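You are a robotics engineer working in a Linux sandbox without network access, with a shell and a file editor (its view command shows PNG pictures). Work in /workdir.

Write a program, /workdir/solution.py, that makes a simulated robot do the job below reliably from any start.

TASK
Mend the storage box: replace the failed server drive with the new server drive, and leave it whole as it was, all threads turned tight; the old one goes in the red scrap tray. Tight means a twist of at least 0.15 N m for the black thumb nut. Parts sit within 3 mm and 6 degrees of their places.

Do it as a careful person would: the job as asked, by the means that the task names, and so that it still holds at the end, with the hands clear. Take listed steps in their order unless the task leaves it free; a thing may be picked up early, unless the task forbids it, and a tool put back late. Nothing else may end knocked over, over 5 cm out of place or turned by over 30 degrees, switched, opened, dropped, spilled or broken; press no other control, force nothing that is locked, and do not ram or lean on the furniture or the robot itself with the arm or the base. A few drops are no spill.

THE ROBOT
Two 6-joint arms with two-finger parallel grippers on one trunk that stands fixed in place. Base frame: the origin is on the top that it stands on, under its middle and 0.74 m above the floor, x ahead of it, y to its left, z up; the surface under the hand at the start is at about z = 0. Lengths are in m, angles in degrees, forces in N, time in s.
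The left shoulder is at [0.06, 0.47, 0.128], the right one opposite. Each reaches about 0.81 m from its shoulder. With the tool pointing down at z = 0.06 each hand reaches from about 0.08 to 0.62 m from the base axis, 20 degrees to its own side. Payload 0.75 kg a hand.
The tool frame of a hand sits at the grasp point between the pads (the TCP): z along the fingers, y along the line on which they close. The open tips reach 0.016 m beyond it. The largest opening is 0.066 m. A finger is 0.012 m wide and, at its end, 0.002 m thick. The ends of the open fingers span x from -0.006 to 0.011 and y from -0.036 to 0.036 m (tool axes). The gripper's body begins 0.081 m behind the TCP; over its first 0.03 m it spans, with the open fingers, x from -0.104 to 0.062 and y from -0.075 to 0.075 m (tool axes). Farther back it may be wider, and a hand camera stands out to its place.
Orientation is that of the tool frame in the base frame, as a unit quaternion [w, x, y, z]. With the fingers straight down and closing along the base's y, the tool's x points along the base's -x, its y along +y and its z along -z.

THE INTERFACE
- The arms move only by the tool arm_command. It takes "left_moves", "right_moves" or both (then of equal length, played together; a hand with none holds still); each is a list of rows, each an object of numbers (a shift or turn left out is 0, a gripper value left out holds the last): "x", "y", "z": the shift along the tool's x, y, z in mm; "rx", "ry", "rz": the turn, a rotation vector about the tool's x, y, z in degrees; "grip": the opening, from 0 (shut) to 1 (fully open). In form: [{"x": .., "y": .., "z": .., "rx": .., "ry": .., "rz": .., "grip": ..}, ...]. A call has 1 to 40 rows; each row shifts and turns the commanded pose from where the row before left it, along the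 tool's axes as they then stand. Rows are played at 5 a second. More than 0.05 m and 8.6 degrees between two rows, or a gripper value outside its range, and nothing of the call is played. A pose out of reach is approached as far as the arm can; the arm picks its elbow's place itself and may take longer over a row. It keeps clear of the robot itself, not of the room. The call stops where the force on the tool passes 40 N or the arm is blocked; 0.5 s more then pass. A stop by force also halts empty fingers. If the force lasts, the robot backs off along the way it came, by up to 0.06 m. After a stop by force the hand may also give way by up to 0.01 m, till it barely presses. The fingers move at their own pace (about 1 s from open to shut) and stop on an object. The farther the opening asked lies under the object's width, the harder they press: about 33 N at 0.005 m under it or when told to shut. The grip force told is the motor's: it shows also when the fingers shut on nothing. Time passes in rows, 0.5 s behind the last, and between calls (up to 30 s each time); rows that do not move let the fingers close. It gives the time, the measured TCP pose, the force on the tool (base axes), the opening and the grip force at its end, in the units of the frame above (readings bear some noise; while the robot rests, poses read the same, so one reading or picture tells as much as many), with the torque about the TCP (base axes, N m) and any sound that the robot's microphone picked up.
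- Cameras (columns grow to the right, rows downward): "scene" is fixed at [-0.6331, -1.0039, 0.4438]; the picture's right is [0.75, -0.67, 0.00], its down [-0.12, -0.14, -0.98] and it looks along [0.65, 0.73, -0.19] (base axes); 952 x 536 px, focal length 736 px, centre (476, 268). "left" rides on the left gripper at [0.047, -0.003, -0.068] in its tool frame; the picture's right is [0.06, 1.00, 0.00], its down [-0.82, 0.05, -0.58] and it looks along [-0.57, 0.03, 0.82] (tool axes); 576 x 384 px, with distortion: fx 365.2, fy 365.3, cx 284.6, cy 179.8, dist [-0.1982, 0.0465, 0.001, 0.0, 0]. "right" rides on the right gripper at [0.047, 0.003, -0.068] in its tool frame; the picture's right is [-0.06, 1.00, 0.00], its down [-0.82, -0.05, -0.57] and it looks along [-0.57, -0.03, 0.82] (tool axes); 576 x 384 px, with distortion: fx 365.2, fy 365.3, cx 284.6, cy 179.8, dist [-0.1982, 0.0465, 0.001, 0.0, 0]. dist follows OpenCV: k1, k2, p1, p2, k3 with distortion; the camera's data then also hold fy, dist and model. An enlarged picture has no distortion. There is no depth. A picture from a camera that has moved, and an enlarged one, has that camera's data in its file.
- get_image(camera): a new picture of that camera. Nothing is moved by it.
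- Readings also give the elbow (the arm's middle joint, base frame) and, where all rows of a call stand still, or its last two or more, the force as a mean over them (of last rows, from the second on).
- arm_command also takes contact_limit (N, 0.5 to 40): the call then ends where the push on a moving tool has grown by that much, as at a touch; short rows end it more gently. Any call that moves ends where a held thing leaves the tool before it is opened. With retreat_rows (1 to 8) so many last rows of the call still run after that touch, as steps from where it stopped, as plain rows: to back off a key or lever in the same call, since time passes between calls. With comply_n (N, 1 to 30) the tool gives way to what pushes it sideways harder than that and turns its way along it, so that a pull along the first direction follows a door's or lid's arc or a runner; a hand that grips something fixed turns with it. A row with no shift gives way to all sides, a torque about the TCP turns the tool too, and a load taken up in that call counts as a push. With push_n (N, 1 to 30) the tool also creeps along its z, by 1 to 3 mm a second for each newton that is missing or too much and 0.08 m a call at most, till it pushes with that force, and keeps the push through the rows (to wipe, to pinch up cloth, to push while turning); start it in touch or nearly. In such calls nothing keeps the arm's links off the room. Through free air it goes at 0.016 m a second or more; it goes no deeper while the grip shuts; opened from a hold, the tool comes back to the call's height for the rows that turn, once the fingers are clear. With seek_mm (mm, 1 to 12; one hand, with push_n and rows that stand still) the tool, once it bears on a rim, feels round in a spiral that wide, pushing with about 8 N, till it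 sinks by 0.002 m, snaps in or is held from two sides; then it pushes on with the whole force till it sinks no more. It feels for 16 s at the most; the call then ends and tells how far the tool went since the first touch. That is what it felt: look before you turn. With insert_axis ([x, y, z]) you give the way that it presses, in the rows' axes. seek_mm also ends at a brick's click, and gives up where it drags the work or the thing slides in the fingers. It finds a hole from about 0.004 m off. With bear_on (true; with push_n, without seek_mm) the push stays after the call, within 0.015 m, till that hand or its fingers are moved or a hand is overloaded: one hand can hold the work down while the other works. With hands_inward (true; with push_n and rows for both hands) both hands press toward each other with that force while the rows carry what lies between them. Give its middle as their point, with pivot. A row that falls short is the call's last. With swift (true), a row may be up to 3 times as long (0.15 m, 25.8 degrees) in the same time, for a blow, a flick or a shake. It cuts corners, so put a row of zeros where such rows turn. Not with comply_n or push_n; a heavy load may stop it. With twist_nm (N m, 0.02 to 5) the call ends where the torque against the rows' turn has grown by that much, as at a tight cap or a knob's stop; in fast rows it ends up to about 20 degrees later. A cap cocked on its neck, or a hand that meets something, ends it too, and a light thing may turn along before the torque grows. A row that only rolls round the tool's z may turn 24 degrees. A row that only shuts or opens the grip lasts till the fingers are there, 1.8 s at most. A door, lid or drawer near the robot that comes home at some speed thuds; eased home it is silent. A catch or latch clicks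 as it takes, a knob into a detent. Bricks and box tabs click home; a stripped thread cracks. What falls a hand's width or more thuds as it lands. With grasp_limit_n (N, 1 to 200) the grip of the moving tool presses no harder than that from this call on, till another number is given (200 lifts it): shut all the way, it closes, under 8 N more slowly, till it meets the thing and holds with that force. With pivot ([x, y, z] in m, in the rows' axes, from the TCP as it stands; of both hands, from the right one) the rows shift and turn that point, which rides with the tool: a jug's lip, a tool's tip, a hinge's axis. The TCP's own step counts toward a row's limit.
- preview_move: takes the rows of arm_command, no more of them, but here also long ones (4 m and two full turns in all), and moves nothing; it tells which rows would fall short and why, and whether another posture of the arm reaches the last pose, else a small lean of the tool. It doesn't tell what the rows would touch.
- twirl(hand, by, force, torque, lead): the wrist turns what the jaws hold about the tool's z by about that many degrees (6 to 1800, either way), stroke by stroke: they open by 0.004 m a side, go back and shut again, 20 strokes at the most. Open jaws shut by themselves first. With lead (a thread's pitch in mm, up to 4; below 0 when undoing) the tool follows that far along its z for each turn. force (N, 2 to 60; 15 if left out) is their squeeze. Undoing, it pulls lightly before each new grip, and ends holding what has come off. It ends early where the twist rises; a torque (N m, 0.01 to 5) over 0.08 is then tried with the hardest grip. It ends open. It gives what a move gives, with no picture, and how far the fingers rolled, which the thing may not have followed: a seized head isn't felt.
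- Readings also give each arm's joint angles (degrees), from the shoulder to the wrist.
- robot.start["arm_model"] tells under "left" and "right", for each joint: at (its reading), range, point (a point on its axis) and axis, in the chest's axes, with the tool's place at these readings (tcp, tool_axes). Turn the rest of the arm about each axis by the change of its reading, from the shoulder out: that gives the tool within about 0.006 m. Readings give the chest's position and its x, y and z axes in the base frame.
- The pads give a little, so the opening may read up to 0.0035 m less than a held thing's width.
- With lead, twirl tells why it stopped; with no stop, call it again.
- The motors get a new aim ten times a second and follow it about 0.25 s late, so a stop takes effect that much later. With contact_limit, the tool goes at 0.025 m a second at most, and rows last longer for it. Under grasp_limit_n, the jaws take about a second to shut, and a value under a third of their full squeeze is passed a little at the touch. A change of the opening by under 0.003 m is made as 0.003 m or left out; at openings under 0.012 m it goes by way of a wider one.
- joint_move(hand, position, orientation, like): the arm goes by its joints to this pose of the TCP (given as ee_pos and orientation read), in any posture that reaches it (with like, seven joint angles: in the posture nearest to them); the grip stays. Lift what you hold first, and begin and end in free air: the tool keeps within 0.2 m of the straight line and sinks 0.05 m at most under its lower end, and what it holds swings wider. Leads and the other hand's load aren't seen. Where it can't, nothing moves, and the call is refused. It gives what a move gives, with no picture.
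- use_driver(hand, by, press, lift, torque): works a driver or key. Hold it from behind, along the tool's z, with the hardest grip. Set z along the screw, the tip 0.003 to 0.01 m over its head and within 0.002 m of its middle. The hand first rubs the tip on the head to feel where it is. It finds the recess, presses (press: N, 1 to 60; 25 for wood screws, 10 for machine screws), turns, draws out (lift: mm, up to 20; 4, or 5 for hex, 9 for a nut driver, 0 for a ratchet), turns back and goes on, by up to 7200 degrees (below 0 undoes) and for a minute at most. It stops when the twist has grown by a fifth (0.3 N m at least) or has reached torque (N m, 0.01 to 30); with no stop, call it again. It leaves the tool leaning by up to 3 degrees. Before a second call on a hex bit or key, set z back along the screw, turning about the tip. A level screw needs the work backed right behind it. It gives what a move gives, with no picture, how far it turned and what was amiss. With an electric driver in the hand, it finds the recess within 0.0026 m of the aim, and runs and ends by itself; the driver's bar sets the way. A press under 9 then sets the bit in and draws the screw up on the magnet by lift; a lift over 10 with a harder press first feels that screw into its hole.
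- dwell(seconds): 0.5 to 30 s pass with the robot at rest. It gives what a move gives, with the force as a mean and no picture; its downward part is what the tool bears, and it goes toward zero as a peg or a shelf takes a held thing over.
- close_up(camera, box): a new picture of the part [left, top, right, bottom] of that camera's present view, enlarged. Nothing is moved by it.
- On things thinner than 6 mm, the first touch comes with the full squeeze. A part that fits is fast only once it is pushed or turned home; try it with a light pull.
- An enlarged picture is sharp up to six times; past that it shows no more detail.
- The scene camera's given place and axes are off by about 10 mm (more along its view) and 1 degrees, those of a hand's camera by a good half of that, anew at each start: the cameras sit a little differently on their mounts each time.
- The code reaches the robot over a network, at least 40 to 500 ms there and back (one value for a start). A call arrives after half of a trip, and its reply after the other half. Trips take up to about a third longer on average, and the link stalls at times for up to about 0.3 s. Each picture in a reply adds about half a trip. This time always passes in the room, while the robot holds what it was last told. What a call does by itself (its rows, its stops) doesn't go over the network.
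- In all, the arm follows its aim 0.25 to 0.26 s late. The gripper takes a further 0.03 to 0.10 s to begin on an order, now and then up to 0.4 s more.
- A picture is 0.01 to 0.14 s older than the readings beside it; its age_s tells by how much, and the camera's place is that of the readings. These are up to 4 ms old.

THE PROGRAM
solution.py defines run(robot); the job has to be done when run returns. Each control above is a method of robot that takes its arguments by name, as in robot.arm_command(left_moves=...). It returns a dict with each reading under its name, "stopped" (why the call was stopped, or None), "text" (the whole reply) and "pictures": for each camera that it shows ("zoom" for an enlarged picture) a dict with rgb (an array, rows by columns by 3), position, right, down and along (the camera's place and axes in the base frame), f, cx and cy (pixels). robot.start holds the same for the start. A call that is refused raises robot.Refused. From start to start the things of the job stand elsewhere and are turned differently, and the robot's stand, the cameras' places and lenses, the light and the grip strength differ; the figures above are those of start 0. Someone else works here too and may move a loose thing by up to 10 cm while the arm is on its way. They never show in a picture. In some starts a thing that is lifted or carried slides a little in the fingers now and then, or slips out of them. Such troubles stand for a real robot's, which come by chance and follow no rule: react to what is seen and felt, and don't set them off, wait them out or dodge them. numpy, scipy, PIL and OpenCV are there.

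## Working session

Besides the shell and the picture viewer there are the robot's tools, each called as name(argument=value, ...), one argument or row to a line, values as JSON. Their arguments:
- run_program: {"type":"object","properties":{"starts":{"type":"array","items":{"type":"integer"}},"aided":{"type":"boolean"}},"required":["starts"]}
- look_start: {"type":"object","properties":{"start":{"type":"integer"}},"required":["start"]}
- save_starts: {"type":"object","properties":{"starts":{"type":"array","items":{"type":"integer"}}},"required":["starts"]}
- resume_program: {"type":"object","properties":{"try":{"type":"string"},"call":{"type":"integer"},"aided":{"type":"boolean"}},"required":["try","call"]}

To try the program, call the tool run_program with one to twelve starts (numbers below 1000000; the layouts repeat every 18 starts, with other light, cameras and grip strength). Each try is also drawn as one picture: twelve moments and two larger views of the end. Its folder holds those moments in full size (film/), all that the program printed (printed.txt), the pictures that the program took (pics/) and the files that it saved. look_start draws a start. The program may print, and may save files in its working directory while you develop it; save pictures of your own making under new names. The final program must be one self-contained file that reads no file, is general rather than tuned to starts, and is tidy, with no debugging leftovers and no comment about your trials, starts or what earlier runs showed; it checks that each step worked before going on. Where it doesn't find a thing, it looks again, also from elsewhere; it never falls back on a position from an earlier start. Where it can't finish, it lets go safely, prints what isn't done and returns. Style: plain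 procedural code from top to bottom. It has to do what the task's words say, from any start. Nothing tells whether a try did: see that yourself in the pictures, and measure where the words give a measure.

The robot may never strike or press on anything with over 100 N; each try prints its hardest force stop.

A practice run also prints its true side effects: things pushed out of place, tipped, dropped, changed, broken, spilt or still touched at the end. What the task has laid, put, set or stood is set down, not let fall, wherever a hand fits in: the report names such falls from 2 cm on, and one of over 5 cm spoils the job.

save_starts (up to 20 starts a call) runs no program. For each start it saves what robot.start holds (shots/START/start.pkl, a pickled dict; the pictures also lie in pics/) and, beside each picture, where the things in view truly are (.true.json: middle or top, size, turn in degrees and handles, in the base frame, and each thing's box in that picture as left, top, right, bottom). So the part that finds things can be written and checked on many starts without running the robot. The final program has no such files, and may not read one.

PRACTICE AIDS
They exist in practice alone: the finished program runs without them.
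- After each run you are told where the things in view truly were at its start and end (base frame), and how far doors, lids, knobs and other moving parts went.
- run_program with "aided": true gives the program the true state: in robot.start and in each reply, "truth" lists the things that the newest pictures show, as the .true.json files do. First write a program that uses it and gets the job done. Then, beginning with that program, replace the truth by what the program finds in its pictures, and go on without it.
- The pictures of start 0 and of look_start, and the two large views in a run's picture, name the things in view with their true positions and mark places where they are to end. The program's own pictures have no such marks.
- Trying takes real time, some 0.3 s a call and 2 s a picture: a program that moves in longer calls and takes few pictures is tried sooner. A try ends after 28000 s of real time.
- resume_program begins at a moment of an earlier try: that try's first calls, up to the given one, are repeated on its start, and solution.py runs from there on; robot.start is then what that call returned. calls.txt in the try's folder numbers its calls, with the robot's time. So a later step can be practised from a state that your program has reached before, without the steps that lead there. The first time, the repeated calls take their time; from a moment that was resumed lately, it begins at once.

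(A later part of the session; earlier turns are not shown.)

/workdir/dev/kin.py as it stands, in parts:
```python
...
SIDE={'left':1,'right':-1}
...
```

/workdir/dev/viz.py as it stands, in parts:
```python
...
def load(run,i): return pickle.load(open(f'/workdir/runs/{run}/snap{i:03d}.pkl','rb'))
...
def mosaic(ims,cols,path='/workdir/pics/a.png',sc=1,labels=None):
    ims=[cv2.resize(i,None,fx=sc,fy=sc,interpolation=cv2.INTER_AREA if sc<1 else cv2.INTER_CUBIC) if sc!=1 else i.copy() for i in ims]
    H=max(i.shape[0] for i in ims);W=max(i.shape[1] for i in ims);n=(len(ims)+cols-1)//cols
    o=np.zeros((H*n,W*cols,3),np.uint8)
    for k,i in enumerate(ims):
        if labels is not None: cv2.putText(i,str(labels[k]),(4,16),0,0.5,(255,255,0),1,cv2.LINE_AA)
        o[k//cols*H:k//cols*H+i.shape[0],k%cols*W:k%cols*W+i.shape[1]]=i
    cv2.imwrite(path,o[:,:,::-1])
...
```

```bash
cd /workdir/dev; cat p5_move.py core.py devaid.py x1.py sh.py
```

```text
# ---------------------------------------------------------------- moving the arms
# A joint only follows once its aim leads it by its dead band. For each arm the program keeps the joint
# readings q, the lead that the aim has at present, and the bands, which it learns on the way.

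def read_pose(reply, hand):
    w, x, y, z = reply[hand + "_orientation"]
    return frame(reply[hand + "_ee_pos"], Rotation.from_quat([x, y, z, w]).as_matrix())


def take_reply(reply):
    """Note the readings of a reply; the rounded joint angles are refined with the tool's pose."""
    S["reply"] = reply
    for hand in SIDE:
        arm = S[hand]
        q = np.delete(np.array(reply[hand + "_joint angles"], float), 2)
        J = joint_jacobian(hand, q)
        q = q + np.linalg.solve(J.T @ J + 2 * np.eye(6), J.T @ gap(read_pose(reply, hand), forward(hand, q)))
        travel = np.abs(q - arm.get("q", q))
        moved = S["block"][hand + " slack"][travel > 0.12]
        S["P"][moved], S["P"][:, moved], S["x"][moved] = 0, 0, 0
        loosen(hand + " slack", SLACK * (travel > 0.12))
        loosen(hand + " offset", 0.06 * SLACK * np.sqrt(travel.max()))
        arm.update(q=q, width=reply[hand + "_gripper_width"])
    return reply


def begin(robot):
    S.clear()
    S.update(robot=robot, x=np.zeros(0), P=np.zeros((0, 0)), block={}, parts={})
    for hand in SIDE:
        pic = robot.start["pictures"][hand]
        axes = Rotation.from_matrix(np.array([pic["right"], pic["down"], pic["along"]]).T).as_matrix()
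        S[hand] = {"mount": inv(read_pose(robot.start, hand)) @ frame(pic["position"], axes), "lead": np.zeros(6),
                   "band": np.array([0.33, 0.5, 0.42, 0.18, 0.1, 0.36]), "doubt": np.array([np.diag([0.16, 0.01])] * 6)}
        add_block(hand + " offset", [1, 0.6, 0.8, 2.2, 2.2, 3])
        add_block(hand + " slack", SLACK)
        add_block(hand + " sag", [0, 0.2, 0.4, 0, 0.2, 0], [0, 0.1, 0.4, 0, 0.1, 0])
        add_block(hand + " camera", [2, 2, 5.5, 0.6, 0.6, 0.6])
    take_reply(robot.start)


def readings_for(hand, T):
    """The joint readings at which the tool truly stands at T."""
    q = inverse(hand, T)
    return q - joint_error(hand, q)


def margin(hand, T):
    """By how many degrees a pose keeps off the nearest limit of a joint."""
    q = readings_for(hand, T)
    return min((q - JOINT_LOW).min(), (JOINT_HIGH - q).min())


def leaning_on(hand, force):
    """The lead of the joints that makes the tool push with a force."""
    return joint_jacobian(hand, S[hand]["q"])[:3].T @ force * (0.18 / np.pi) / STIFFNESS


def rows_through(hand, aims):
    poses = [forward(hand, q) for q in aims]
    return [dict(zip(("x", "y", "z", "rx", "ry", "rz"), offset(A, B).tolist())) for A, B in zip(poses, poses[1:])]


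def play(hand, path, opening=None, free=True, **options):
    """Run through a list of joint readings, leading each joint by its band; tells why it stopped, if it did."""
    arm = S[hand]
    aims, goal, way = [arm["q"] + arm["lead"]], arm["q"], np.zeros(6)
    for q in path:
        moves = np.abs(q - goal) > 0.03
        way, goal = np.where(moves, np.sign(q - goal), way), np.where(moves, q, goal)
        aims.append(goal + arm["band"] * way)
    aims += [aims[-1], goal]
    rows = rows_through(hand, aims)
    if opening is not None:
        rows[0]["grip"] = opening / FULL_OPENING
    distance = np.abs(goal - arm["q"]).max()
    stopped = take_reply(S["robot"].arm_command(**{hand + "_moves": rows}, **options))["stopped"]
    if stopped:
        forget_lead(hand)
        return stopped
    arm["lead"] = goal - arm["q"]
    for j in range(6) if free else ():
        doubt = arm["doubt"][j]
        doubt += np.diag([0.001 + (0.015 * distance)**2, 0.00002 + (0.001 * distance)**2])
        if way[j]:
            sense = np.array([1, way[j]])
            gain = doubt @ sense / (sense @ doubt @ sense + 0.14**2)
            doubt -= np.outer(gain, sense @ doubt)
            bias, wider = gain * (goal[j] - arm["q"][j])
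            arm["lead"][j] -= bias
            arm["band"][j] = np.clip(arm["band"][j] + wider, 0.03, 1.2)
    return None


def forget_lead(hand):
    S[hand]["lead"] = np.zeros(6)
    S[hand]["doubt"][:, 0, 0] += 0.1


def line(hand, T, step=20.0, **options):
    """Move the tool along a straight line, step millimetres a row."""
    A = where(hand)
    way = gap(T, A)
    n = int(np.clip(np.ceil(max(np.linalg.norm(way[:3]) / step, np.linalg.norm(way[3:]) / 6)), 1, 35))
    shares = np.arange(1, n + 1) / n
    if n > 1:
        shares = np.r_[0.3 / n, shares[:-1], 1 - 0.3 / n, 1]
    return play(hand, [readings_for(hand, between(A, T, s)) for s in shares], **options)


def swing(hand, T, opening=None):
    """Move through free air by the joints."""
    start, goal = S[hand]["q"], readings_for(hand, T)
    fine = np.linspace(start, goal, 41)
    poses = [forward(hand, q) for q in fine]
    steps = np.array([np.linalg.norm(gap(A, B).reshape(2, 3), axis=1) for A, B in zip(poses, poses[1:])])
    n = int(np.ceil(40 * (steps / [28, 6.5]).max())) + 1
    path = [start + (goal - start) * s for s in np.r_[0.3, np.arange(1, n), n - 0.3, n] / n]
    for part in np.array_split(path, len(path) // 36 + 1):
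        stopped = play(hand, part, opening)
        if stopped:
            raise Trouble("the %s arm was stopped on its way: %s" % (hand, stopped))


def settle(hand, goal, limits, point=ORIGIN, tries=8):
    """Bring a point of the tool within limits (base axes) of where the tool pose goal() has it."""
    arm = S[hand]
    for attempt in range(tries + 1):
        now = where(hand) @ frame(point)
        miss = gap(goal() @ frame(point), now) / limits
        if np.abs(miss).max() < 1 or attempt == tries:
            return np.abs(miss).max()
        J = joint_jacobian(hand, arm["q"])
        J[:3] += np.cross(np.radians(J[3:].T), (now[:3, 3] - where(hand)[:3, 3]) * 1000).T
        J /= np.asarray(limits, float)[:, None]
        best = (np.inf, None)
        for used in itertools.product((0, 1), repeat=6):
            A = J * used
            step = np.linalg.solve(A.T @ A + 0.05 * np.eye(6), A.T @ miss)
            cost = np.sum((miss - A @ step)**2) + np.sum((0.1 * A)**2)
            if any(used) and cost < best[0]:
                best = (cost, step)
        play(hand, [arm["q"] + best[1] / max(1, np.abs(best[1]).max() / 2.5)])


def set_grip(hand, opening, **options):
    rows = [{"grip": opening / FULL_OPENING}]
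    take_reply(S["robot"].arm_command(**{hand + "_moves": rows}, **options))
    return S[hand]["width"]

# development loader: all pN files in one namespace, plus logging and checkpoints
import glob as _g, pickle, os, sys, time, copy
for _f in sorted(_g.glob('/workdir/dev/p[0-9]_*.py')): exec(compile(open(_f).read(),_f,'exec'))
exec(compile(open('/workdir/dev/devaid.py').read(),'devaid.py','exec'))
np.set_printoptions(precision=2,suppress=True,linewidth=170)
DEV=dict(n=0,calls=0,truth={},base='')
class Spy:
    def __init__(s,r): s.r=r; s.start=r.start; s.Refused=r.Refused; note_truth(r.start)
    def __getattr__(s,k):
        f=getattr(s.r,k)
        def g(**kw):
            r=f(**kw); DEV['calls']+=1; note_truth(r)
            if 'time' in r:
                DEV['time']=r['time']
                extra=r['text'].split('chest axes')[1].split('\n',1)[1:]
                if extra: print('   [%d %s] %s'%(DEV['calls'],k,extra[0].replace('\n',' | ')[:330]))
            return r
        return g
def note_truth(r):
    if r.get('truth'): DEV['truth']=r['truth']
def state(): return copy.deepcopy({k:v for k,v in S.items() if k not in('robot','reply')})
def checkpoint(tag):
    take_reply(S['robot'].dwell(seconds=0.5))
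    pickle.dump((state(),dict(DEV)),open('ck_%d.pkl'%DEV['calls'],'wb')); print('CHECKPOINT',tag,'call',DEV['calls'],'time',DEV['time'])
def restore(robot,run,call):
    st,dv=pickle.load(open('/workdir/runs/%s/ck_%d.pkl'%(run,call),'rb')); S.clear(); S.update(st); DEV.update(dv); DEV['n']=0; DEV['calls']=call
    S['robot']=Spy(robot); take_reply(robot.start)
_picture=picture
def picture(hand,box=None):
    pic=_picture(hand,box); DEV['n']+=1; pic['n']=DEV['n']
    p={k:v for k,v in pic.items() if k not in('rgb','hidden')}; p['png']=cv2.imencode('.png',pic['rgb'])[1]
    pickle.dump((p,state(),DEV['truth']),open('pic%03d.pkl'%DEV['n'],'wb')); return pic
def loadpic(run,n,keep_state=False):
    p,st,tr=pickle.load(open('/workdir/runs/%s/pic%03d.pkl'%(run,n),'rb')); p['rgb']=cv2.imdecode(p.pop('png'),1)
    if not keep_state: S.clear(); S.update(st); DEV['truth']=tr
    p['hidden']=finger_mask(p,inv(where(p['hand']+' camera'))@where(p['hand']),st[p['hand']]['width']); return p
_match=match
def match(*a):
    DEV['last']=f=_match(*a); return f
_measure=measure
def measure(pic,name,edges_at,centre,least):
    T=inv(where(pic['hand']+' camera'))@where(name); r=_measure(pic,name,edges_at,centre,least); f=DEV['last']
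    if f is None: print('   pic',pic.get('n'),name,'no edges')
    else:
        print('   pic',pic.get('n'),pic['hand'],name,'score %.2f n %d'%(f['score'],f['count']),offset(T,f['pose'],centre),'' if r else 'REJECTED')
        pic.setdefault('fits',[]).append(f)
        if 'robot' in S: cv2.imwrite('fit%03d.jpg'%pic['n'],overlay(pic)[:,:,::-1])
    return r
def overlay(pic,sc=1,g=1):
    im=cv2.resize((255*(pic['rgb']/255.)**g).astype(np.uint8),None,fx=sc,fy=sc,interpolation=cv2.INTER_CUBIC)
    for f in pic.get('fits',[]):
        for u,ok in zip(f['pixels'],f['good']):
            cv2.circle(im,tuple(int(a) for a in np.round(((u+.5)*sc-.5)*4)),3,(0,255,0) if ok else (255,0,255),-1,cv2.LINE_AA,2)
    return im
def truth(name):
    return [t for t in DEV['truth'] if name in t['name']]
def print_truth():
    for t in DEV['truth']: print('   T',{k:v for k,v in t.items() if k!='box'})
def spread(name):
    k=S['block'][name]; return np.sqrt(S['P'][k,k])
def aim(hand,target,yaw,lean,dist,row=-0.12):
    T=downward(ORIGIN,yaw,lean); T[:3,3]=np.array(target)-apply(T@S[hand]['mount'],[0,row*dist,dist]); return T
_play=play
def play(hand,path,*a,**k):
    r=_play(hand,path,*a,**k)
    with open('log.txt','a') as f: print(hand,*S[hand]['q'],*S[hand]['lead'],*S['reply'][hand+'_contact_force'],*S['reply'][hand+'_torque'],file=f)
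    return r
from core import *
def roll(hand,turn,before=(),after=(),**options):
    n=int(np.ceil(abs(turn)/22)); rows=list(before)+[{'rz':turn/n}]*n+list(after)
    r=take_reply(S['robot'].arm_command(**{hand+'_moves':rows},**options)); return r
def park(h): swing(h,downward([0.28,0.42*SIDE[h],0.3],-SIDE[h]*30))
def survey(target,name,along=(),views=None,hands=SIDE):
    for h in hands:
        s=SIDE[h]
        for yaw,lean,d in views or ((10,0,0.23),(40,15,0.27),(70,25,0.28),(100,10,0.23),(130,15,0.25),(165,0,0.22)):
            T=aim(h,target,-s*yaw,lean,d)
            if margin(h,T)<-2: print('skip',h,yaw,margin(h,T)); continue
            swing(h,T); p=picture(h)
            if name: see(p,name,along)
        swing(h,downward([0.28,0.42*s,0.3],-s*60))
DRIVES=tuple('drive %d'%k for k in range(4))
def zoom_on(h,pt,half):
    u=project(S['robot'].start['pictures'][h] if 0 else LENS,apply(inv(where(h+' camera')),np.array(pt)))
    x0=int(np.clip(u[0]-half*1.5,0,576-3*half)); y0=int(np.clip(u[1]-half,0,384-2*half))
    return picture(h,[x0,y0,x0+3*half,y0+2*half])
LENS=dict(f=365.2,cx=284.6,cy=179.8,dist=[-0.1982,0.0465,0.001,0,0])
def force(h): return np.array(S['reply'][h+'_contact_force'])
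def take(h,n,hold,opening,lift,up=0.045):
    G=lambda z=0:raised(where(n)@hold,z)
    print('take',n,margin(h,G()),margin(h,G(lift)))
    swing(h,G(up),opening); see(picture(h),n); line(h,G(0.02),8); settle(h,lambda:G(0.02),[1,1,2,.7,.7,1]); line(h,G(),8); settle(h,G,[.7,.7,1,.5,.5,.7]); see(picture(h),n)
    a=where(h); print('width',set_grip(h,0),gap(where(h),a)); hand_to(n,h,[.5]*6); see(picture(h),n)
    a=where(h)
    for z in np.arange(1,int(lift/0.02)+2)/(int(lift/0.02)+1)*lift:
        line(h,raised(a,z),6); print(' lift %.3f'%z,gap(where(h),raised(a,z)),force(h),S[h]['width'])
        if force(h)[2]<-15: raise Trouble('stuck')
    see(picture(h),n)
def carry(h,n,T): return T@inv(where(n))@where(h)
def lay(h,n,H,over,opening):
    P=lambda z:carry(h,n,raised(H,z))
    swing(h,P(over)); line(h,P(0.01)); settle(h,lambda:P(0.01),[2,2,1,.7,.7,2]); line(h,P(-0.001),3); print('lay',gap(where(n),H),force(h))
    hand_to(n,None,[1,1,1,.5,.5,1]); set_grip(h,opening); line(h,raised(where(h),0.05)); see(picture(h),n); line(h,raised(where(h),0.12))
# usage: sh.py run n1,n2,... [cols] [scale] [gamma]   (fit overlays if n has an f suffix)
import sys
from core import *
from viz import mosaic
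run=sys.argv[1]; L=sys.argv[2].split(','); cols=int(sys.argv[3]) if len(sys.argv)>3 else 3; sc=float(sys.argv[4]) if len(sys.argv)>4 else 1; g=float(sys.argv[5]) if len(sys.argv)>5 else 1
ims=[]
for n in L:
    if n.endswith('f'): im=cv2.imread('/workdir/runs/%s/fit%03d.jpg'%(run,int(n[:-1])))[:,:,::-1]
    elif n.endswith('m'): im=cv2.imread(sorted(__import__('glob').glob('/workdir/runs/%s/film/*'%run))[int(n[:-1])])[:,:,::-1]; im=cv2.resize(im,(576,int(576*im.shape[0]/im.shape[1])))
    else: im=loadpic(run,int(n))['rgb']
    ims.append((255*(im/255.)**g).astype(np.uint8))
mosaic(ims,cols,sc=sc,labels=L)
```

View /workdir/start0/pics/000_scene.png

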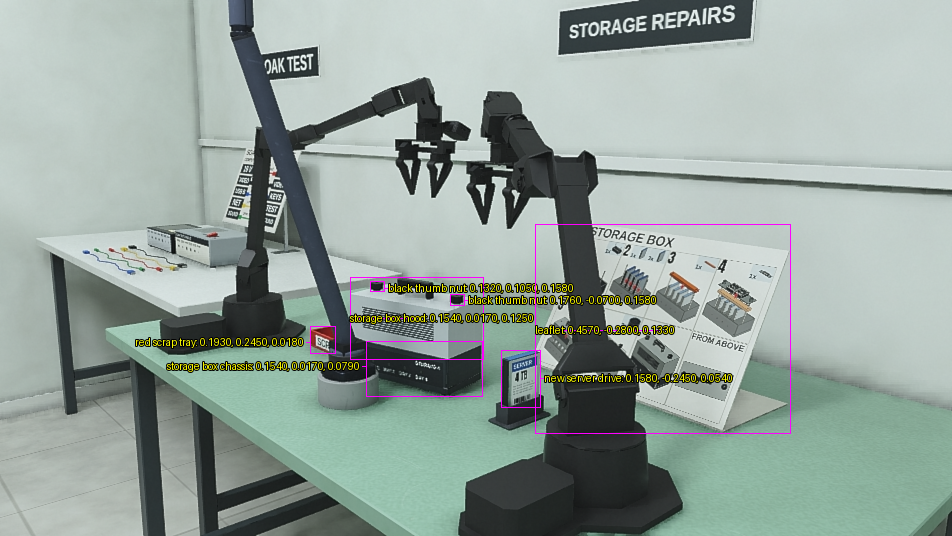

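```bash
cd /workdir; cat dev/layouts.py dev/t_reach.py dev/viz.py; ls runs; ls shots | tr '\n' ' '; ls shots/0 shots/0/pics; cat shots/0/pics/*scene*.true.json; cat solution.py
```

```text
import json,glob
from core import *
def layout(k):
    L={}
    for kk in (k,k+18):
        for f in glob.glob('/workdir/shots/%d/pics/*.true.json'%kk):
            d=json.load(open(f)); d=d if isinstance(d,list) else d.get('things',d)
            for t in d:
                if 'centre' in t: L.setdefault(t['name'],t)
    return L
from layouts import *
import pickle
st=pickle.load(open('/workdir/shots/0/start.pkl','rb')); print([(j['range']) for j in st['arm_model']['left']['joints']] if 'joints' in st['arm_model']['left'] else st['arm_model']['left'])
def mg(h,T):
    q=inverse(h,T); return min((q-JOINT_LOW).min(),(JOINT_HIGH-q).min())
P=lambda t:flat(*t['centre'][:2],t['yaw'])
for k in range(18):
    L=layout(k); B=P(L['storage box chassis']); Tr=P(L['red scrap tray']); N=raised(P(L['new server drive']),0.004); lf=L['leaflet']
    out=[]
    for b in range(4):
        D=B@SEAT['drive %d'%b]; best=None
        for lean in (0,10,20,30,40,50):
            for h in SIDE:
                for flip in (90,-90):
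                  for sg in (1,-1):
                    G=downward([0,0,0.098],flip,lean*sg)
                    m=min(mg(h,D@G),mg(h,raised(D@G,0.108)))
                    if m<2: continue
                    m2=max(min(mg(h,raised(T,0.004)),mg(h,raised(T,0.045))) for x in(-.04,0,.04) for y in(-.04,0,.04) for a in range(0,360,30) for T in [Tr@flat(x,y,a)@G])
                    if m2>=2 and (best is None or min(m,m2)>best[0]): best=(min(m,m2),h[0],lean*sg)
            if best: break
        new=None
        for lean in (0,10,20,30,40):
            for h in SIDE:
                for flip in (90,-90):
                  for sg in (1,-1):
                    G=downward([0,0,0.098],flip,lean*sg)
                    m=min(mg(h,D@G),mg(h,raised(D@G,0.108)),mg(h,N@G),mg(h,raised(N@G,0.05)))
                    if m>2 and (new is None or m>new[0]): new=(m,h[0],lean*sg)
            if new: break
        out.append('%s|%s'%tuple('%s%d(%.0f)'%(x[1],x[2],x[0]) if x else '---' for x in (best,new)))
    nuts=[max((mg(h,downward(apply(B,[x,0,0.195]),-SIDE[h]*70)),h[0]) for h in SIDE) for x in(-.09,.09)]
    F=P(lf); c=apply(inv(F),B[:3,3]); d=np.linalg.norm(np.maximum(np.abs(c[:2])-np.array(lf['size'][:2])/2,0)); c=apply(inv(F),N[:3,3]); d2=np.linalg.norm(np.maximum(np.abs(c[:2])-np.array(lf['size'][:2])/2,0))
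    print(k,out,['%s%.0f'%(h,m) for m,h in nuts],'leaflet',lf['centre'][:2],lf['yaw'],'box dist %.2f drive dist %.2f'%(d,d2))
from kin import *
import glob
def load(run,i): return pickle.load(open(f'/workdir/runs/{run}/snap{i:03d}.pkl','rb'))
def project(pic,P):
    P=np.asarray(P,float); x=P[...,0]/P[...,2]; y=P[...,1]/P[...,2]
    if 'dist' in pic:
        k1,k2,p1,p2,_=pic['dist']; r2=x*x+y*y; g=1+k1*r2+k2*r2*r2
        x,y=x*g+2*p1*x*y+p2*(r2+2*x*x),y*g+p1*(r2+2*y*y)+2*p2*x*y
    return np.stack([pic['f']*x+pic['cx'],pic.get('fy',pic['f'])*y+pic['cy']],-1)
def boxedges(lo,hi):
    E=[]
    for a in range(3):
        b,c=(a+1)%3,(a+2)%3
        for i in (lo,hi):
            for j in (lo,hi):
                p=np.zeros(3);p[b]=i[b];p[c]=j[c];q=p.copy();p[a]=lo[a];q[a]=hi[a];E.append((p,q))
    return E
def drawedges(im,pic,T,E,col=(255,0,255),sc=1):
    for p,q in E:
        P=apply(T,np.linspace(p,q,20)); P=P[(P[:,2]>0.01)&(np.hypot(P[:,0],P[:,1])<1.4*P[:,2])]
        if len(P)>1: cv2.polylines(im,[np.round(((project(pic,P)+.5)*sc-.5)*8).astype(np.int32)],False,col,1,cv2.LINE_AA,3)
def mosaic(ims,cols,path='/workdir/pics/a.png',sc=1,labels=None):
    ims=[cv2.resize(i,None,fx=sc,fy=sc,interpolation=cv2.INTER_AREA if sc<1 else cv2.INTER_CUBIC) if sc!=1 else i.copy() for i in ims]
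    H=max(i.shape[0] for i in ims);W=max(i.shape[1] for i in ims);n=(len(ims)+cols-1)//cols
    o=np.zeros((H*n,W*cols,3),np.uint8)
    for k,i in enumerate(ims):
        if labels is not None: cv2.putText(i,str(labels[k]),(4,16),0,0.5,(255,255,0),1,cv2.LINE_AA)
        o[k//cols*H:k//cols*H+i.shape[0],k%cols*W:k%cols*W+i.shape[1]]=i
    cv2.imwrite(path,o[:,:,::-1])
def truthpose(truth,name):
    t=[x for x in truth if x['name']==name][0]
    return frame([t['centre'][0],t['centre'][1],0],rot([0,0,t['yaw']]))
def gam(im,g=0.6): return (255*(im/255.)**g).astype(np.uint8)
002_start1
003_start0
004_start0
004_start1
006_start2
007_start2
008_start0
009_start1
010_start1
011_start0
012_start0
013_start0
014_start0
015_start0
016_start0
017_start0
018_start0
019_start0
020_start0
021_start0
022_start0
023_start0
024_start0
025_start0
026_start0
0 1 10 11 12 13 14 15 16 17 18 19 2 20 21 22 23 24 25 26 27 28 29 3 30 31 32 33 34 35 38 4 5 56 6 7 8 9 shots/0:
pics
start.pkl

shots/0/pics:
000_left.json
000_left.png
000_left.true.json
000_right.json
000_right.png
000_right.true.json
000_scene.json
000_scene.png
000_scene.true.json
{"time_s": 0.0, "things": [{"name": "storage box chassis", "centre": [0.154, 0.017, 0.079], "size": [0.22, 0.104, 0.157], "yaw": -76.0, "tilt": 0, "foot_top_z": [0.0, 0.157], "box": [366, 341, 482, 396]}, {"name": "storage box hood", "centre": [0.154, 0.017, 0.125], "size": [0.22, 0.104, 0.112], "yaw": -76.0, "tilt": 0, "foot_top_z": [0.068, 0.181], "box": [350, 277, 483, 359]}, {"name": "new server drive", "centre": [0.158, -0.245, 0.054], "size": [0.015, 0.07, 0.1], "yaw": -90.0, "tilt": 0, "foot_top_z": [0.004, 0.104], "box": [501, 350, 540, 407]}, {"name": "black thumb nut", "centre": [0.132, 0.105, 0.158], "size": [0.024, 0.024, 0.015], "yaw": -76.0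, "tilt": 0, "foot_top_z": [0.151, 0.166], "box": [370, 281, 384, 291]}, {"name": "black thumb nut", "centre": [0.176, -0.07, 0.158], "size": [0.024, 0.024, 0.015], "yaw": -76.0, "tilt": 0, "foot_top_z": [0.151, 0.166], "box": [450, 294, 464, 305]}, {"name": "red scrap tray", "centre": [0.193, 0.245, 0.018], "size": [0.14, 0.17, 0.035], "yaw": -90.0, "tilt": 0, "foot_top_z": [0.0, 0.035], "box": [310, 326, 335, 353]}, {"name": "leaflet", "centre": [0.457, -0.28, 0.133], "size": [0.42, 0.193, 0.265], "yaw": -93.0, "tilt": 0, "foot_top_z": [0.0, 0.265], "box": [535, 224, 790, 433]}]}import sys; sys.path.insert(0,'/workdir/dev')
from x1 import *
def run(robot):
    restore(robot,'025_start0',252)
    h='left'; n='left nut'; s=1
    def rep(t): print(t,'z %.2f'%(where(h)[2,3]*1000),force(h),S['reply'][h+'_torque'],S[h]['width'],'q5 %.1f'%S[h]['q'][5],S['reply'][h+'_finger_force'])
    def nut(): picture('right'); print('   nut',[(t['centre'],t['yaw']) for t in truth('thumb') if t['centre'][2]>0.1],[(t['centre'],t['yaw']) for t in truth('chassis')])
    c=where(h)[:3,3].copy(); c[:2]=apply(where('chassis'),[-0.09,0,0.157])[:2]; z=0
    for k in range(5):
        if k:
            roll(h,(S[h]['q'][5]*s-150),before=[{'grip':0.55}]); z=-0.0012
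            G=lambda:downward(c+[0,0,z],heading(where(h))+180)
            settle(h,G,[.8,.8,1,.6,.6,5])
            set_grip(h,0); rep('gripped')
        if k<3:
            r=roll(h,300,twist_nm=0.15); rep(k); nut()
            if r['stopped']: forget_lead(h)
        else:
            for i in range(5): roll(h,60); rep(k); nut()
```

```bash
cd /workdir/dev; cat > layouts.py <<'E'
import json,glob
from core import *
def layout(k):
    L={}
    for kk in (k,k+18,k+36,k+54):
        for f in glob.glob('/workdir/shots/%d/pics/*.true.json'%kk):
            d=json.load(open(f)); d=d if isinstance(d,list) else d.get('things',d)
            for t in d:
                if 'centre' in t: L.setdefault(t['name'],t)
    return L
if __name__=='__main__':
    for k in range(18):
        L=layout(k); print(k,{n[:14]:(t['centre'][:2],t['yaw']) for n,t in L.items() if 'nut' not in n and 'hood' not in n})
E
python3 layouts.py
```

```text
0 {'storage box ch': ([0.154, 0.017], -76.0), 'new server dri': ([0.158, -0.245], -90.0), 'red scrap tray': ([0.193, 0.245], -90.0), 'leaflet': ([0.457, -0.28], -93.0)}
1 {'storage box ch': ([0.199, -0.046], -81.0), 'new server dri': ([0.158, -0.245], -90.0), 'red scrap tray': ([0.193, 0.245], -90.0), 'leaflet': ([0.51, -0.297], -104.0)}
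2 {'storage box ch': ([0.211, -0.114], -58.0), 'new server dri': ([0.208, -0.345], -90.0), 'leaflet': ([0.574, -0.297], -111.0)}
3 {'storage box ch': ([0.113, 0.199], -82.0), 'new server dri': ([0.258, -0.045], -90.0), 'red scrap tray': ([0.33, 0.337], -89.0), 'leaflet': ([0.461, -0.166], -75.0)}
4 {'storage box ch': ([0.222, -0.031], -152.0), 'new server dri': ([0.158, -0.245], -90.0), 'red scrap tray': ([0.193, 0.245], -90.0), 'leaflet': ([0.562, -0.26], -77.0)}
5 {'storage box ch': ([0.161, -0.027], -82.0), 'new server dri': ([0.258, -0.195], -90.0), 'red scrap tray': ([0.36, 0.135], -180.0), 'leaflet': ([0.494, -0.255], -76.0)}
6 {'storage box ch': ([0.146, -0.011], -74.0), 'new server dri': ([0.108, -0.245], -90.0), 'red scrap tray': ([0.143, 0.245], -90.0), 'leaflet': ([0.396, -0.327], -98.0)}
7 {'storage box ch': ([0.182, 0.002], -46.0), 'new server dri': ([0.258, -0.145], -90.0), 'red scrap tray': ([0.334, 0.23], -98.0), 'leaflet': ([0.519, -0.181], -71.0)}
8 {'storage box ch': ([0.248, -0.067], -63.0), 'new server dri': ([0.258, -0.245], -90.0), 'red scrap tray': ([0.293, 0.245], -90.0), 'leaflet': ([0.612, -0.269], -81.0)}
9 {'storage box ch': ([0.216, -0.059], -107.0), 'new server dri': ([0.158, -0.295], -90.0), 'leaflet': ([0.606, -0.254], -89.0), 'red scrap tray': ([0.193, 0.195], -90.0)}
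10 {'storage box ch': ([0.186, -0.027], -88.0), 'new server dri': ([0.108, -0.295], -90.0), 'red scrap tray': ([0.143, 0.195], -90.0), 'leaflet': ([0.316, -0.486], -84.0)}
11 {'storage box ch': ([0.153, -0.178], -48.0), 'new server dri': ([0.158, -0.345], -90.0), 'leaflet': ([0.544, -0.352], -104.0)}
12 {'storage box ch': ([0.183, -0.048], -67.0), 'new server dri': ([0.258, -0.245], -90.0), 'red scrap tray': ([0.293, 0.245], -90.0), 'leaflet': ([0.509, -0.315], -98.0)}
13 {'storage box ch': ([0.279, -0.038], -116.0), 'new server dri': ([0.208, -0.195], -90.0), 'red scrap tray': ([0.265, 0.187], 82.0), 'leaflet': ([0.589, -0.172], -86.0)}
14 {'storage box ch': ([0.278, -0.048], -98.0), 'new server dri': ([0.158, -0.195], -90.0), 'red scrap tray': ([0.237, 0.192], 2.0), 'leaflet': ([0.548, -0.227], -106.0)}
15 {'storage box ch': ([0.224, -0.052], -116.0), 'new server dri': ([0.258, -0.245], -90.0), 'red scrap tray': ([0.293, 0.245], -90.0), 'leaflet': ([0.538, -0.4], -104.0)}
16 {'storage box ch': ([0.276, -0.109], -123.0), 'new server dri': ([0.208, -0.345], -90.0), 'leaflet': ([0.589, -0.359], -84.0)}
17 {'storage box ch': ([0.193, -0.048], -111.0), 'new server dri': ([0.108, -0.245], -90.0), 'leaflet': ([0.453, -0.325], -99.0), 'red scrap tray': ([0.143, 0.245], -90.0)}
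```

```bash
cd /workdir/dev; python3 - <<'E'
import re
s=open('layouts.py').read()
s=s.replace("    return L\n","    T={2:(.243,.145),11:(.193,.145),16:(.243,.145)}\n    if k in T: L['red scrap tray']=dict(centre=[*T[k],0.018],yaw=-90,size=[.14,.17,.035])\n    return L\n")
open('layouts.py','w').write(s)
E
time python3 t_reach.py
```

```text
{'at': [49.67, 8.13, 0.01, 60.22, -0.01, 112.81, 49.38], 'range': [[-175.0, 175.0], [-104.0, 70.0], [0.0, 0.0], [2.0, 178.0], [-175.0, 175.0], [-105.0, 126.0], [-175.0, 175.0]], 'point': [[0.06, 0.47, -0.048], [0.06, 0.47, 0.0], [0.06, 0.47, 0.0], [0.1256, 0.3927, 0.2886], [0.2459, 0.251, 0.3624], [0.3061, 0.1801, 0.3993], [0.3047, 0.1818, 0.2946]], 'axis': [[0.0, 0.0, -1.0], [0.7623, 0.6472, 0.0], [0.0, 0.0, 0.0], [0.7623, 0.6472, 0.0], [-0.6015, 0.7086, -0.3689], [0.7623, 0.6472, 0.0002], [0.0129, -0.0155, 0.9998]], 'slides': [False, False, False, False, False, False, False], 'tcp': [0.3036, 0.1832, 0.1996], 'tool_axes': [[-0.9999, 0.0041, 0.0122], [0.0043, 0.9999, 0.0155], [-0.0121, 0.0155, -0.9998]]}
0 ['l0(21)|r20(7)', 'l0(22)|r0(10)', 'l0(22)|r0(22)', 'l0(7)|r0(24)'] ['l21', 'r26'] leaflet [0.457, -0.28] -93.0 box dist 0.23 drive dist 0.20
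1 ['l0(22)|r0(20)', 'l0(7)|r0(25)', 'r40(12)|r0(29)', 'r40(13)|r0(31)'] ['l26', 'r35'] leaflet [0.51, -0.297] -104.0 box dist 0.27 drive dist 0.26
2 ['r10(3)|r0(25)', 'r10(3)|r0(25)', 'r10(3)|r0(25)', 'r10(3)|r0(25)'] ['r23', 'r39'] leaflet [0.574, -0.297] -111.0 box dist 0.31 drive dist 0.23
3 ['l0(22)|l0(6)', 'l0(21)|l0(6)', 'l0(21)|l0(6)', 'l0(21)|l0(6)'] ['l23', 'l20'] leaflet [0.461, -0.166] -75.0 box dist 0.27 drive dist 0.07
4 ['l0(4)|r0(12)', 'l10(24)|r0(22)', 'l10(21)|r0(26)', 'l10(16)|r0(25)'] ['l16', 'r22'] leaflet [0.562, -0.26] -77.0 box dist 0.20 drive dist 0.29
5 ['l0(22)|r0(15)', 'l0(21)|r0(22)', 'r20(11)|r0(24)', 'r20(11)|r0(26)'] ['l22', 'r28'] leaflet [0.494, -0.255] -76.0 box dist 0.19 drive dist 0.12
6 ['l0(19)|r0(7)', 'l0(20)|r0(20)', 'l0(14)|r0(22)', 'r40(7)|r0(22)'] ['l19', 'r27'] leaflet [0.396, -0.327] -98.0 box dist 0.21 drive dist 0.20
7 ['l0(21)|r0(6)', 'l0(24)|r0(19)', 'l0(18)|r0(23)', 'l-10(8)|r0(25)'] ['l18', 'r32'] leaflet [0.519, -0.181] -71.0 box dist 0.18 drive dist 0.14
8 ['l0(8)|r0(23)', 'r50(17)|r0(26)', 'r50(19)|r0(28)', 'r50(19)|r0(30)'] ['l28', 'r36'] leaflet [0.612, -0.269] -81.0 box dist 0.24 drive dist 0.25
9 ['l0(14)|r0(20)', 'l10(7)|r0(26)', 'r30(22)|r0(26)', 'r30(22)|r0(26)'] ['l28', 'r32'] leaflet [0.606, -0.254] -89.0 box dist 0.29 drive dist 0.35
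10 ['l0(25)|r0(10)', 'l0(20)|r0(23)', 'l20(9)|r0(23)', 'r20(7)|r0(23)'] ['l27', 'r30'] leaflet [0.316, -0.486] -84.0 box dist 0.26 drive dist 0.09
11 ['r10(12)|r0(19)', 'r10(12)|r0(19)', 'r10(12)|r0(19)', 'r10(12)|r0(19)'] ['r15', 'r39'] leaflet [0.544, -0.352] -104.0 box dist 0.32 drive dist 0.28
12 ['l0(22)|r0(22)', 'l0(8)|r0(25)', 'l-40(3)|r0(28)', 'r50(11)|r0(31)'] ['l21', 'r35'] leaflet [0.509, -0.315] -98.0 box dist 0.26 drive dist 0.16
13 ['l0(4)|---', 'l10(9)|r0(17)', 'l20(12)|r0(25)', 'r30(21)|r0(29)'] ['l25', 'r37'] leaflet [0.589, -0.172] -86.0 box dist 0.20 drive dist 0.29
14 ['l0(7)|r10(8)', 'l20(14)|r0(20)', 'r30(23)|r0(26)', 'r30(23)|r0(29)'] ['l27', 'r37'] leaflet [0.548, -0.227] -106.0 box dist 0.21 drive dist 0.29
15 ['l0(12)|r0(16)', 'l10(13)|r0(25)', 'l20(12)|r0(29)', 'l30(8)|r0(31)'] ['l27', 'r30'] leaflet [0.538, -0.4] -104.0 box dist 0.30 drive dist 0.21
16 ['r10(3)|r0(23)', 'r10(3)|r0(25)', 'r10(3)|r0(25)', 'r10(3)|r0(25)'] ['r20', 'r39'] leaflet [0.589, -0.359] -84.0 box dist 0.20 drive dist 0.28
17 ['l0(20)|r0(19)', 'l0(4)|r0(22)', 'l20(14)|r0(22)', 'l30(5)|r0(22)'] ['l30', 'r27'] leaflet [0.453, -0.325] -99.0 box dist 0.20 drive dist 0.26
real	0m10.366s
user	0m10.474s
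sys	0m0.050s
```

```bash
cd /workdir/dev
python3 - <<'E'
from core import *
import pickle
for k in list(range(0,36,3))+[38]:
    st=pickle.load(open('/workdir/shots/%d/start.pkl'%k,'rb'))
    m=st['arm_model']
    print(k,st['chest position'],m['left']['point'][1],m['right']['point'][1],st['left_ee_pos'],st['right_ee_pos'],st['left_orientation'],[round(st['pictures'][h]['f'],1) for h in SIDE])
print(st.keys())
E
ls /workdir/runs/014_start0 | head -30; cat /workdir/runs/014_start0/*.py 2>/dev/null | head -60
```

```text
0 [0.0001, 0.0, 0.1279] [0.06, 0.47, 0.0] [0.06, -0.47, 0.0] [0.3035, 0.1832, 0.3277] [0.2797, -0.0692, 0.2909] [-0.006, 0.002, 1.0, 0.008] [365.2, 365.2]
3 [0.0, -0.0002, 0.1278] [0.06, 0.47, 0.0] [0.06, -0.47, 0.0] [0.3363, 0.3947, 0.2938] [0.3002, -0.4694, 0.3242] [-0.009, 0.0, 1.0, 0.002] [365.2, 365.2]
6 [-0.0002, 0.0001, 0.1278] [0.06, 0.47, 0.0] [0.06, -0.47, 0.0] [0.3168, 0.1588, 0.2922] [0.2791, -0.0715, 0.2912] [-0.006, 0.002, 1.0, 0.008] [365.2, 365.2]
9 [-0.0, -0.0002, 0.128] [0.06, 0.47, 0.0] [0.06, -0.47, 0.0] [0.3963, 0.4694, 0.2869] [0.3029, -0.1815, 0.2923] [-0.01, 0.002, 1.0, 0.002] [365.2, 365.2]
12 [0.0, 0.0002, 0.1279] [0.06, 0.47, 0.0] [0.06, -0.47, 0.0] [0.2698, 0.1033, 0.2919] [0.3103, -0.171, 0.3223] [-0.004, 0.002, 1.0, 0.009] [365.2, 365.2]
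15 [-0.0002, 0.0, 0.1281] [0.06, 0.47, 0.0] [0.06, -0.47, 0.0] [0.2673, 0.1115, 0.2924] [0.3136, -0.1625, 0.2925] [-0.005, 0.002, 1.0, 0.008] [365.2, 365.2]
18 [0.0001, 0.0002, 0.1279] [0.06, 0.47, 0.0] [0.06, -0.47, 0.0] [0.3273, 0.2611, 0.293] [0.2847, -0.0463, 0.291] [-0.007, 0.001, 1.0, 0.005] [365.2, 365.2]
21 [0.0001, -0.0001, 0.1281] [0.06, 0.47, 0.0] [0.06, -0.47, 0.0] [0.2336, 0.3479, 0.3737] [0.3003, -0.4695, 0.3243] [-0.006, 0.0, 1.0, 0.004] [365.2, 365.2]
24 [0.0, 0.0001, 0.128] [0.06, 0.47, 0.0] [0.06, -0.47, 0.0] [0.2683, 0.109, 0.2919] [0.2789, -0.0728, 0.2912] [-0.005, 0.002, 1.0, 0.009] [365.2, 365.2]
27 [0.0001, -0.0001, 0.128] [0.06, 0.47, 0.0] [0.06, -0.47, 0.0] [0.2828, 0.0612, 0.2912] [0.2772, -0.2192, 0.2932] [-0.005, 0.004, 1.0, 0.009] [365.2, 365.2]
30 [0.0001, 0.0, 0.1282] [0.06, 0.47, 0.0] [0.06, -0.47, 0.0] [0.2745, 0.0909, 0.292] [0.3095, -0.1715, 0.292] [-0.005, 0.003, 1.0, 0.009] [365.2, 365.2]
33 [0.0, -0.0, 0.1281] [0.06, 0.47, 0.0] [0.06, -0.47, 0.0] [0.2734, 0.0956, 0.2923] [0.3085, -0.1725, 0.2924] [-0.005, 0.002, 1.0, 0.009] [365.2, 365.2]
38 [-0.0002, 0.0001, 0.1281] [0.06, 0.47, 0.0] [0.06, -0.47, 0.0] [0.3002, 0.4695, 0.3241] [0.2963, -0.3563, 0.3534] [-0.008, 0.001, 1.0, 0.001] [365.2, 365.2]
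dict_keys(['stopped', 'text', 'time', 'left_ee_pos', 'left_orientation', 'left_contact_force', 'left_torque', 'left_gripper_width', 'left_finger_force', 'left_joint angles', 'left_elbow', 'right_ee_pos', 'right_orientation', 'right_contact_force', 'right_torque', 'right_gripper_width', 'right_finger_force', 'right_joint angles', 'right_elbow', 'chest position', 'chest axes', 'pictures', 'arm_model'])
calls.txt
ck_168.pkl
ck_187.pkl
ck_197.pkl
film
film.png
fit002.jpg
fit004.jpg
fit005.jpg
fit006.jpg
fit007.jpg
fit008.jpg
fit009.jpg
fit010.jpg
fit011.jpg
fit012.jpg
pic001.pkl
pic002.pkl
pic003.pkl
pic004.pkl
pic005.pkl
pic006.pkl
pic007.pkl
pic008.pkl
pic009.pkl
pic010.pkl
pic011.pkl
pic012.pkl
pic013.pkl
pic014.pkl
import sys; sys.path.insert(0,'/workdir/dev')
from x1 import *
def run(robot):
    restore(robot,'012_start0',93)
    def drop_nut(h,xy):
        s=SIDE[h]; line(h,raised(where(h),0.02)); T=downward([*xy,0.0185],-s*60)
        swing(h,raised(T,0.21)); line(h,raised(T,0.008)); line(h,T,3); set_grip(h,0.05); line(h,raised(T,0.04)); picture(h); line(h,raised(T,0.25))
        put(h+' nut',flat(*xy,0),[1,1,.3,.1,.1,.1]); park(h)
    drop_nut('left',(0.36,0.42))
    h='right'; n='right nut'; s=-1
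    G=lambda z=0:downward(apply(where(n),[0,0,0.0195+z]),-s*70)
    swing(h,G(0.05),0.04); line(h,G(0.025)); settle(h,lambda:G(0.025),[1,1,2,.5,.5,2])
    see(picture(h),'chassis',('hood','right nut')); line(h,G(),8)
    c=apply(where(n),[0,0,0.0195]); z=0
    for k in range(12):
        roll(h,(S[h]['q'][5]*s+150),before=[{'grip':0.55}] if k else [])
        G=lambda:downward(c+[0,0,z],heading(where(h))+180)
        settle(h,G,[.8,.8,1,.6,.6,5])
        set_grip(h,0); a=where(h)
        r=roll(h,-300); b=where(h); z+=0.00067
        if k<6: continue
        line(h,raised(b,0.004)); e=gap(where(h),b); print(k,'pull',e,S['reply'][h+'_contact_force'],S[h]['width'])
        if e[2]>2.5: break
        line(h,b)
    drop_nut(h,(0.27,-0.36))
    survey(apply(where('chassis'),[0,0,0.14]),'chassis',('hood',),((20,0,0.2),(100,10,0.2)))
    checkpoint('nuts off')
    h='left'; G=lambda z=0:where('hood')@downward([0,0,0.110+z],0,15)
    print(margin(h,G()),margin(h,G(0.1)))
    swing(h,G(0.045),0.045); see(picture(h),'hood'); line(h,G(),8); settle(h,G,[.7,.7,1,.5,.5,.7]); see(picture(h),'hood')
    a=where(h); print(set_grip(h,0),gap(where(h),a)); hand_to('hood',h,[.5]*6); see(picture(h),'hood')
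    a=where(h)
    for z in (0.01,0.04,0.07,0.10):
        line(h,raised(a,z),6); print(z,gap(where(h),raised(a,z)),S['reply'][h+'_contact_force'],S[h]['width']); settle(h,lambda:raised(a,z),[1,1,2,.7,.7,.7])
    see(picture(h),'hood'); print_truth(); checkpoint('hood up')
    H=flat(0.41,0.17,-50); P=lambda z:raised(H,z)@inv(where('hood'))@where(h)
    swing(h,P(0.17)); line(h,P(0.01)); settle(h,lambda:P(0.01),[2,2,1,.7,.7,2]); line(h,P(-0.001),3); print(gap(where('hood'),H),S['reply'][h+'_contact_force'])
    hand_to('hood',None,[1,1,1,.5,.5,1]); set_grip(h,0.066); line(h,raised(where(h),0.05)); see(picture(h),'hood'); line(h,raised(where(h),0.1)); park(h); print_truth()
    checkpoint('hood off')
    survey(apply(where('chassis'),[0,0,0.11]),None); print_truth()
```

```bash
cd /workdir/dev; python3 - <<'E'
from core import *
from viz import mosaic
import pickle
ims=[];L=[]
for k in range(0,18):
    st=pickle.load(open('/workdir/shots/%d/start.pkl'%(k+18),'rb'))
    for h in SIDE: ims.append(st['pictures'][h]['rgb']); L.append('%d%s'%(k+18,h[0]))
mosaic(ims,6,sc=0.42,labels=L)
E
```

```text
(no output)
```

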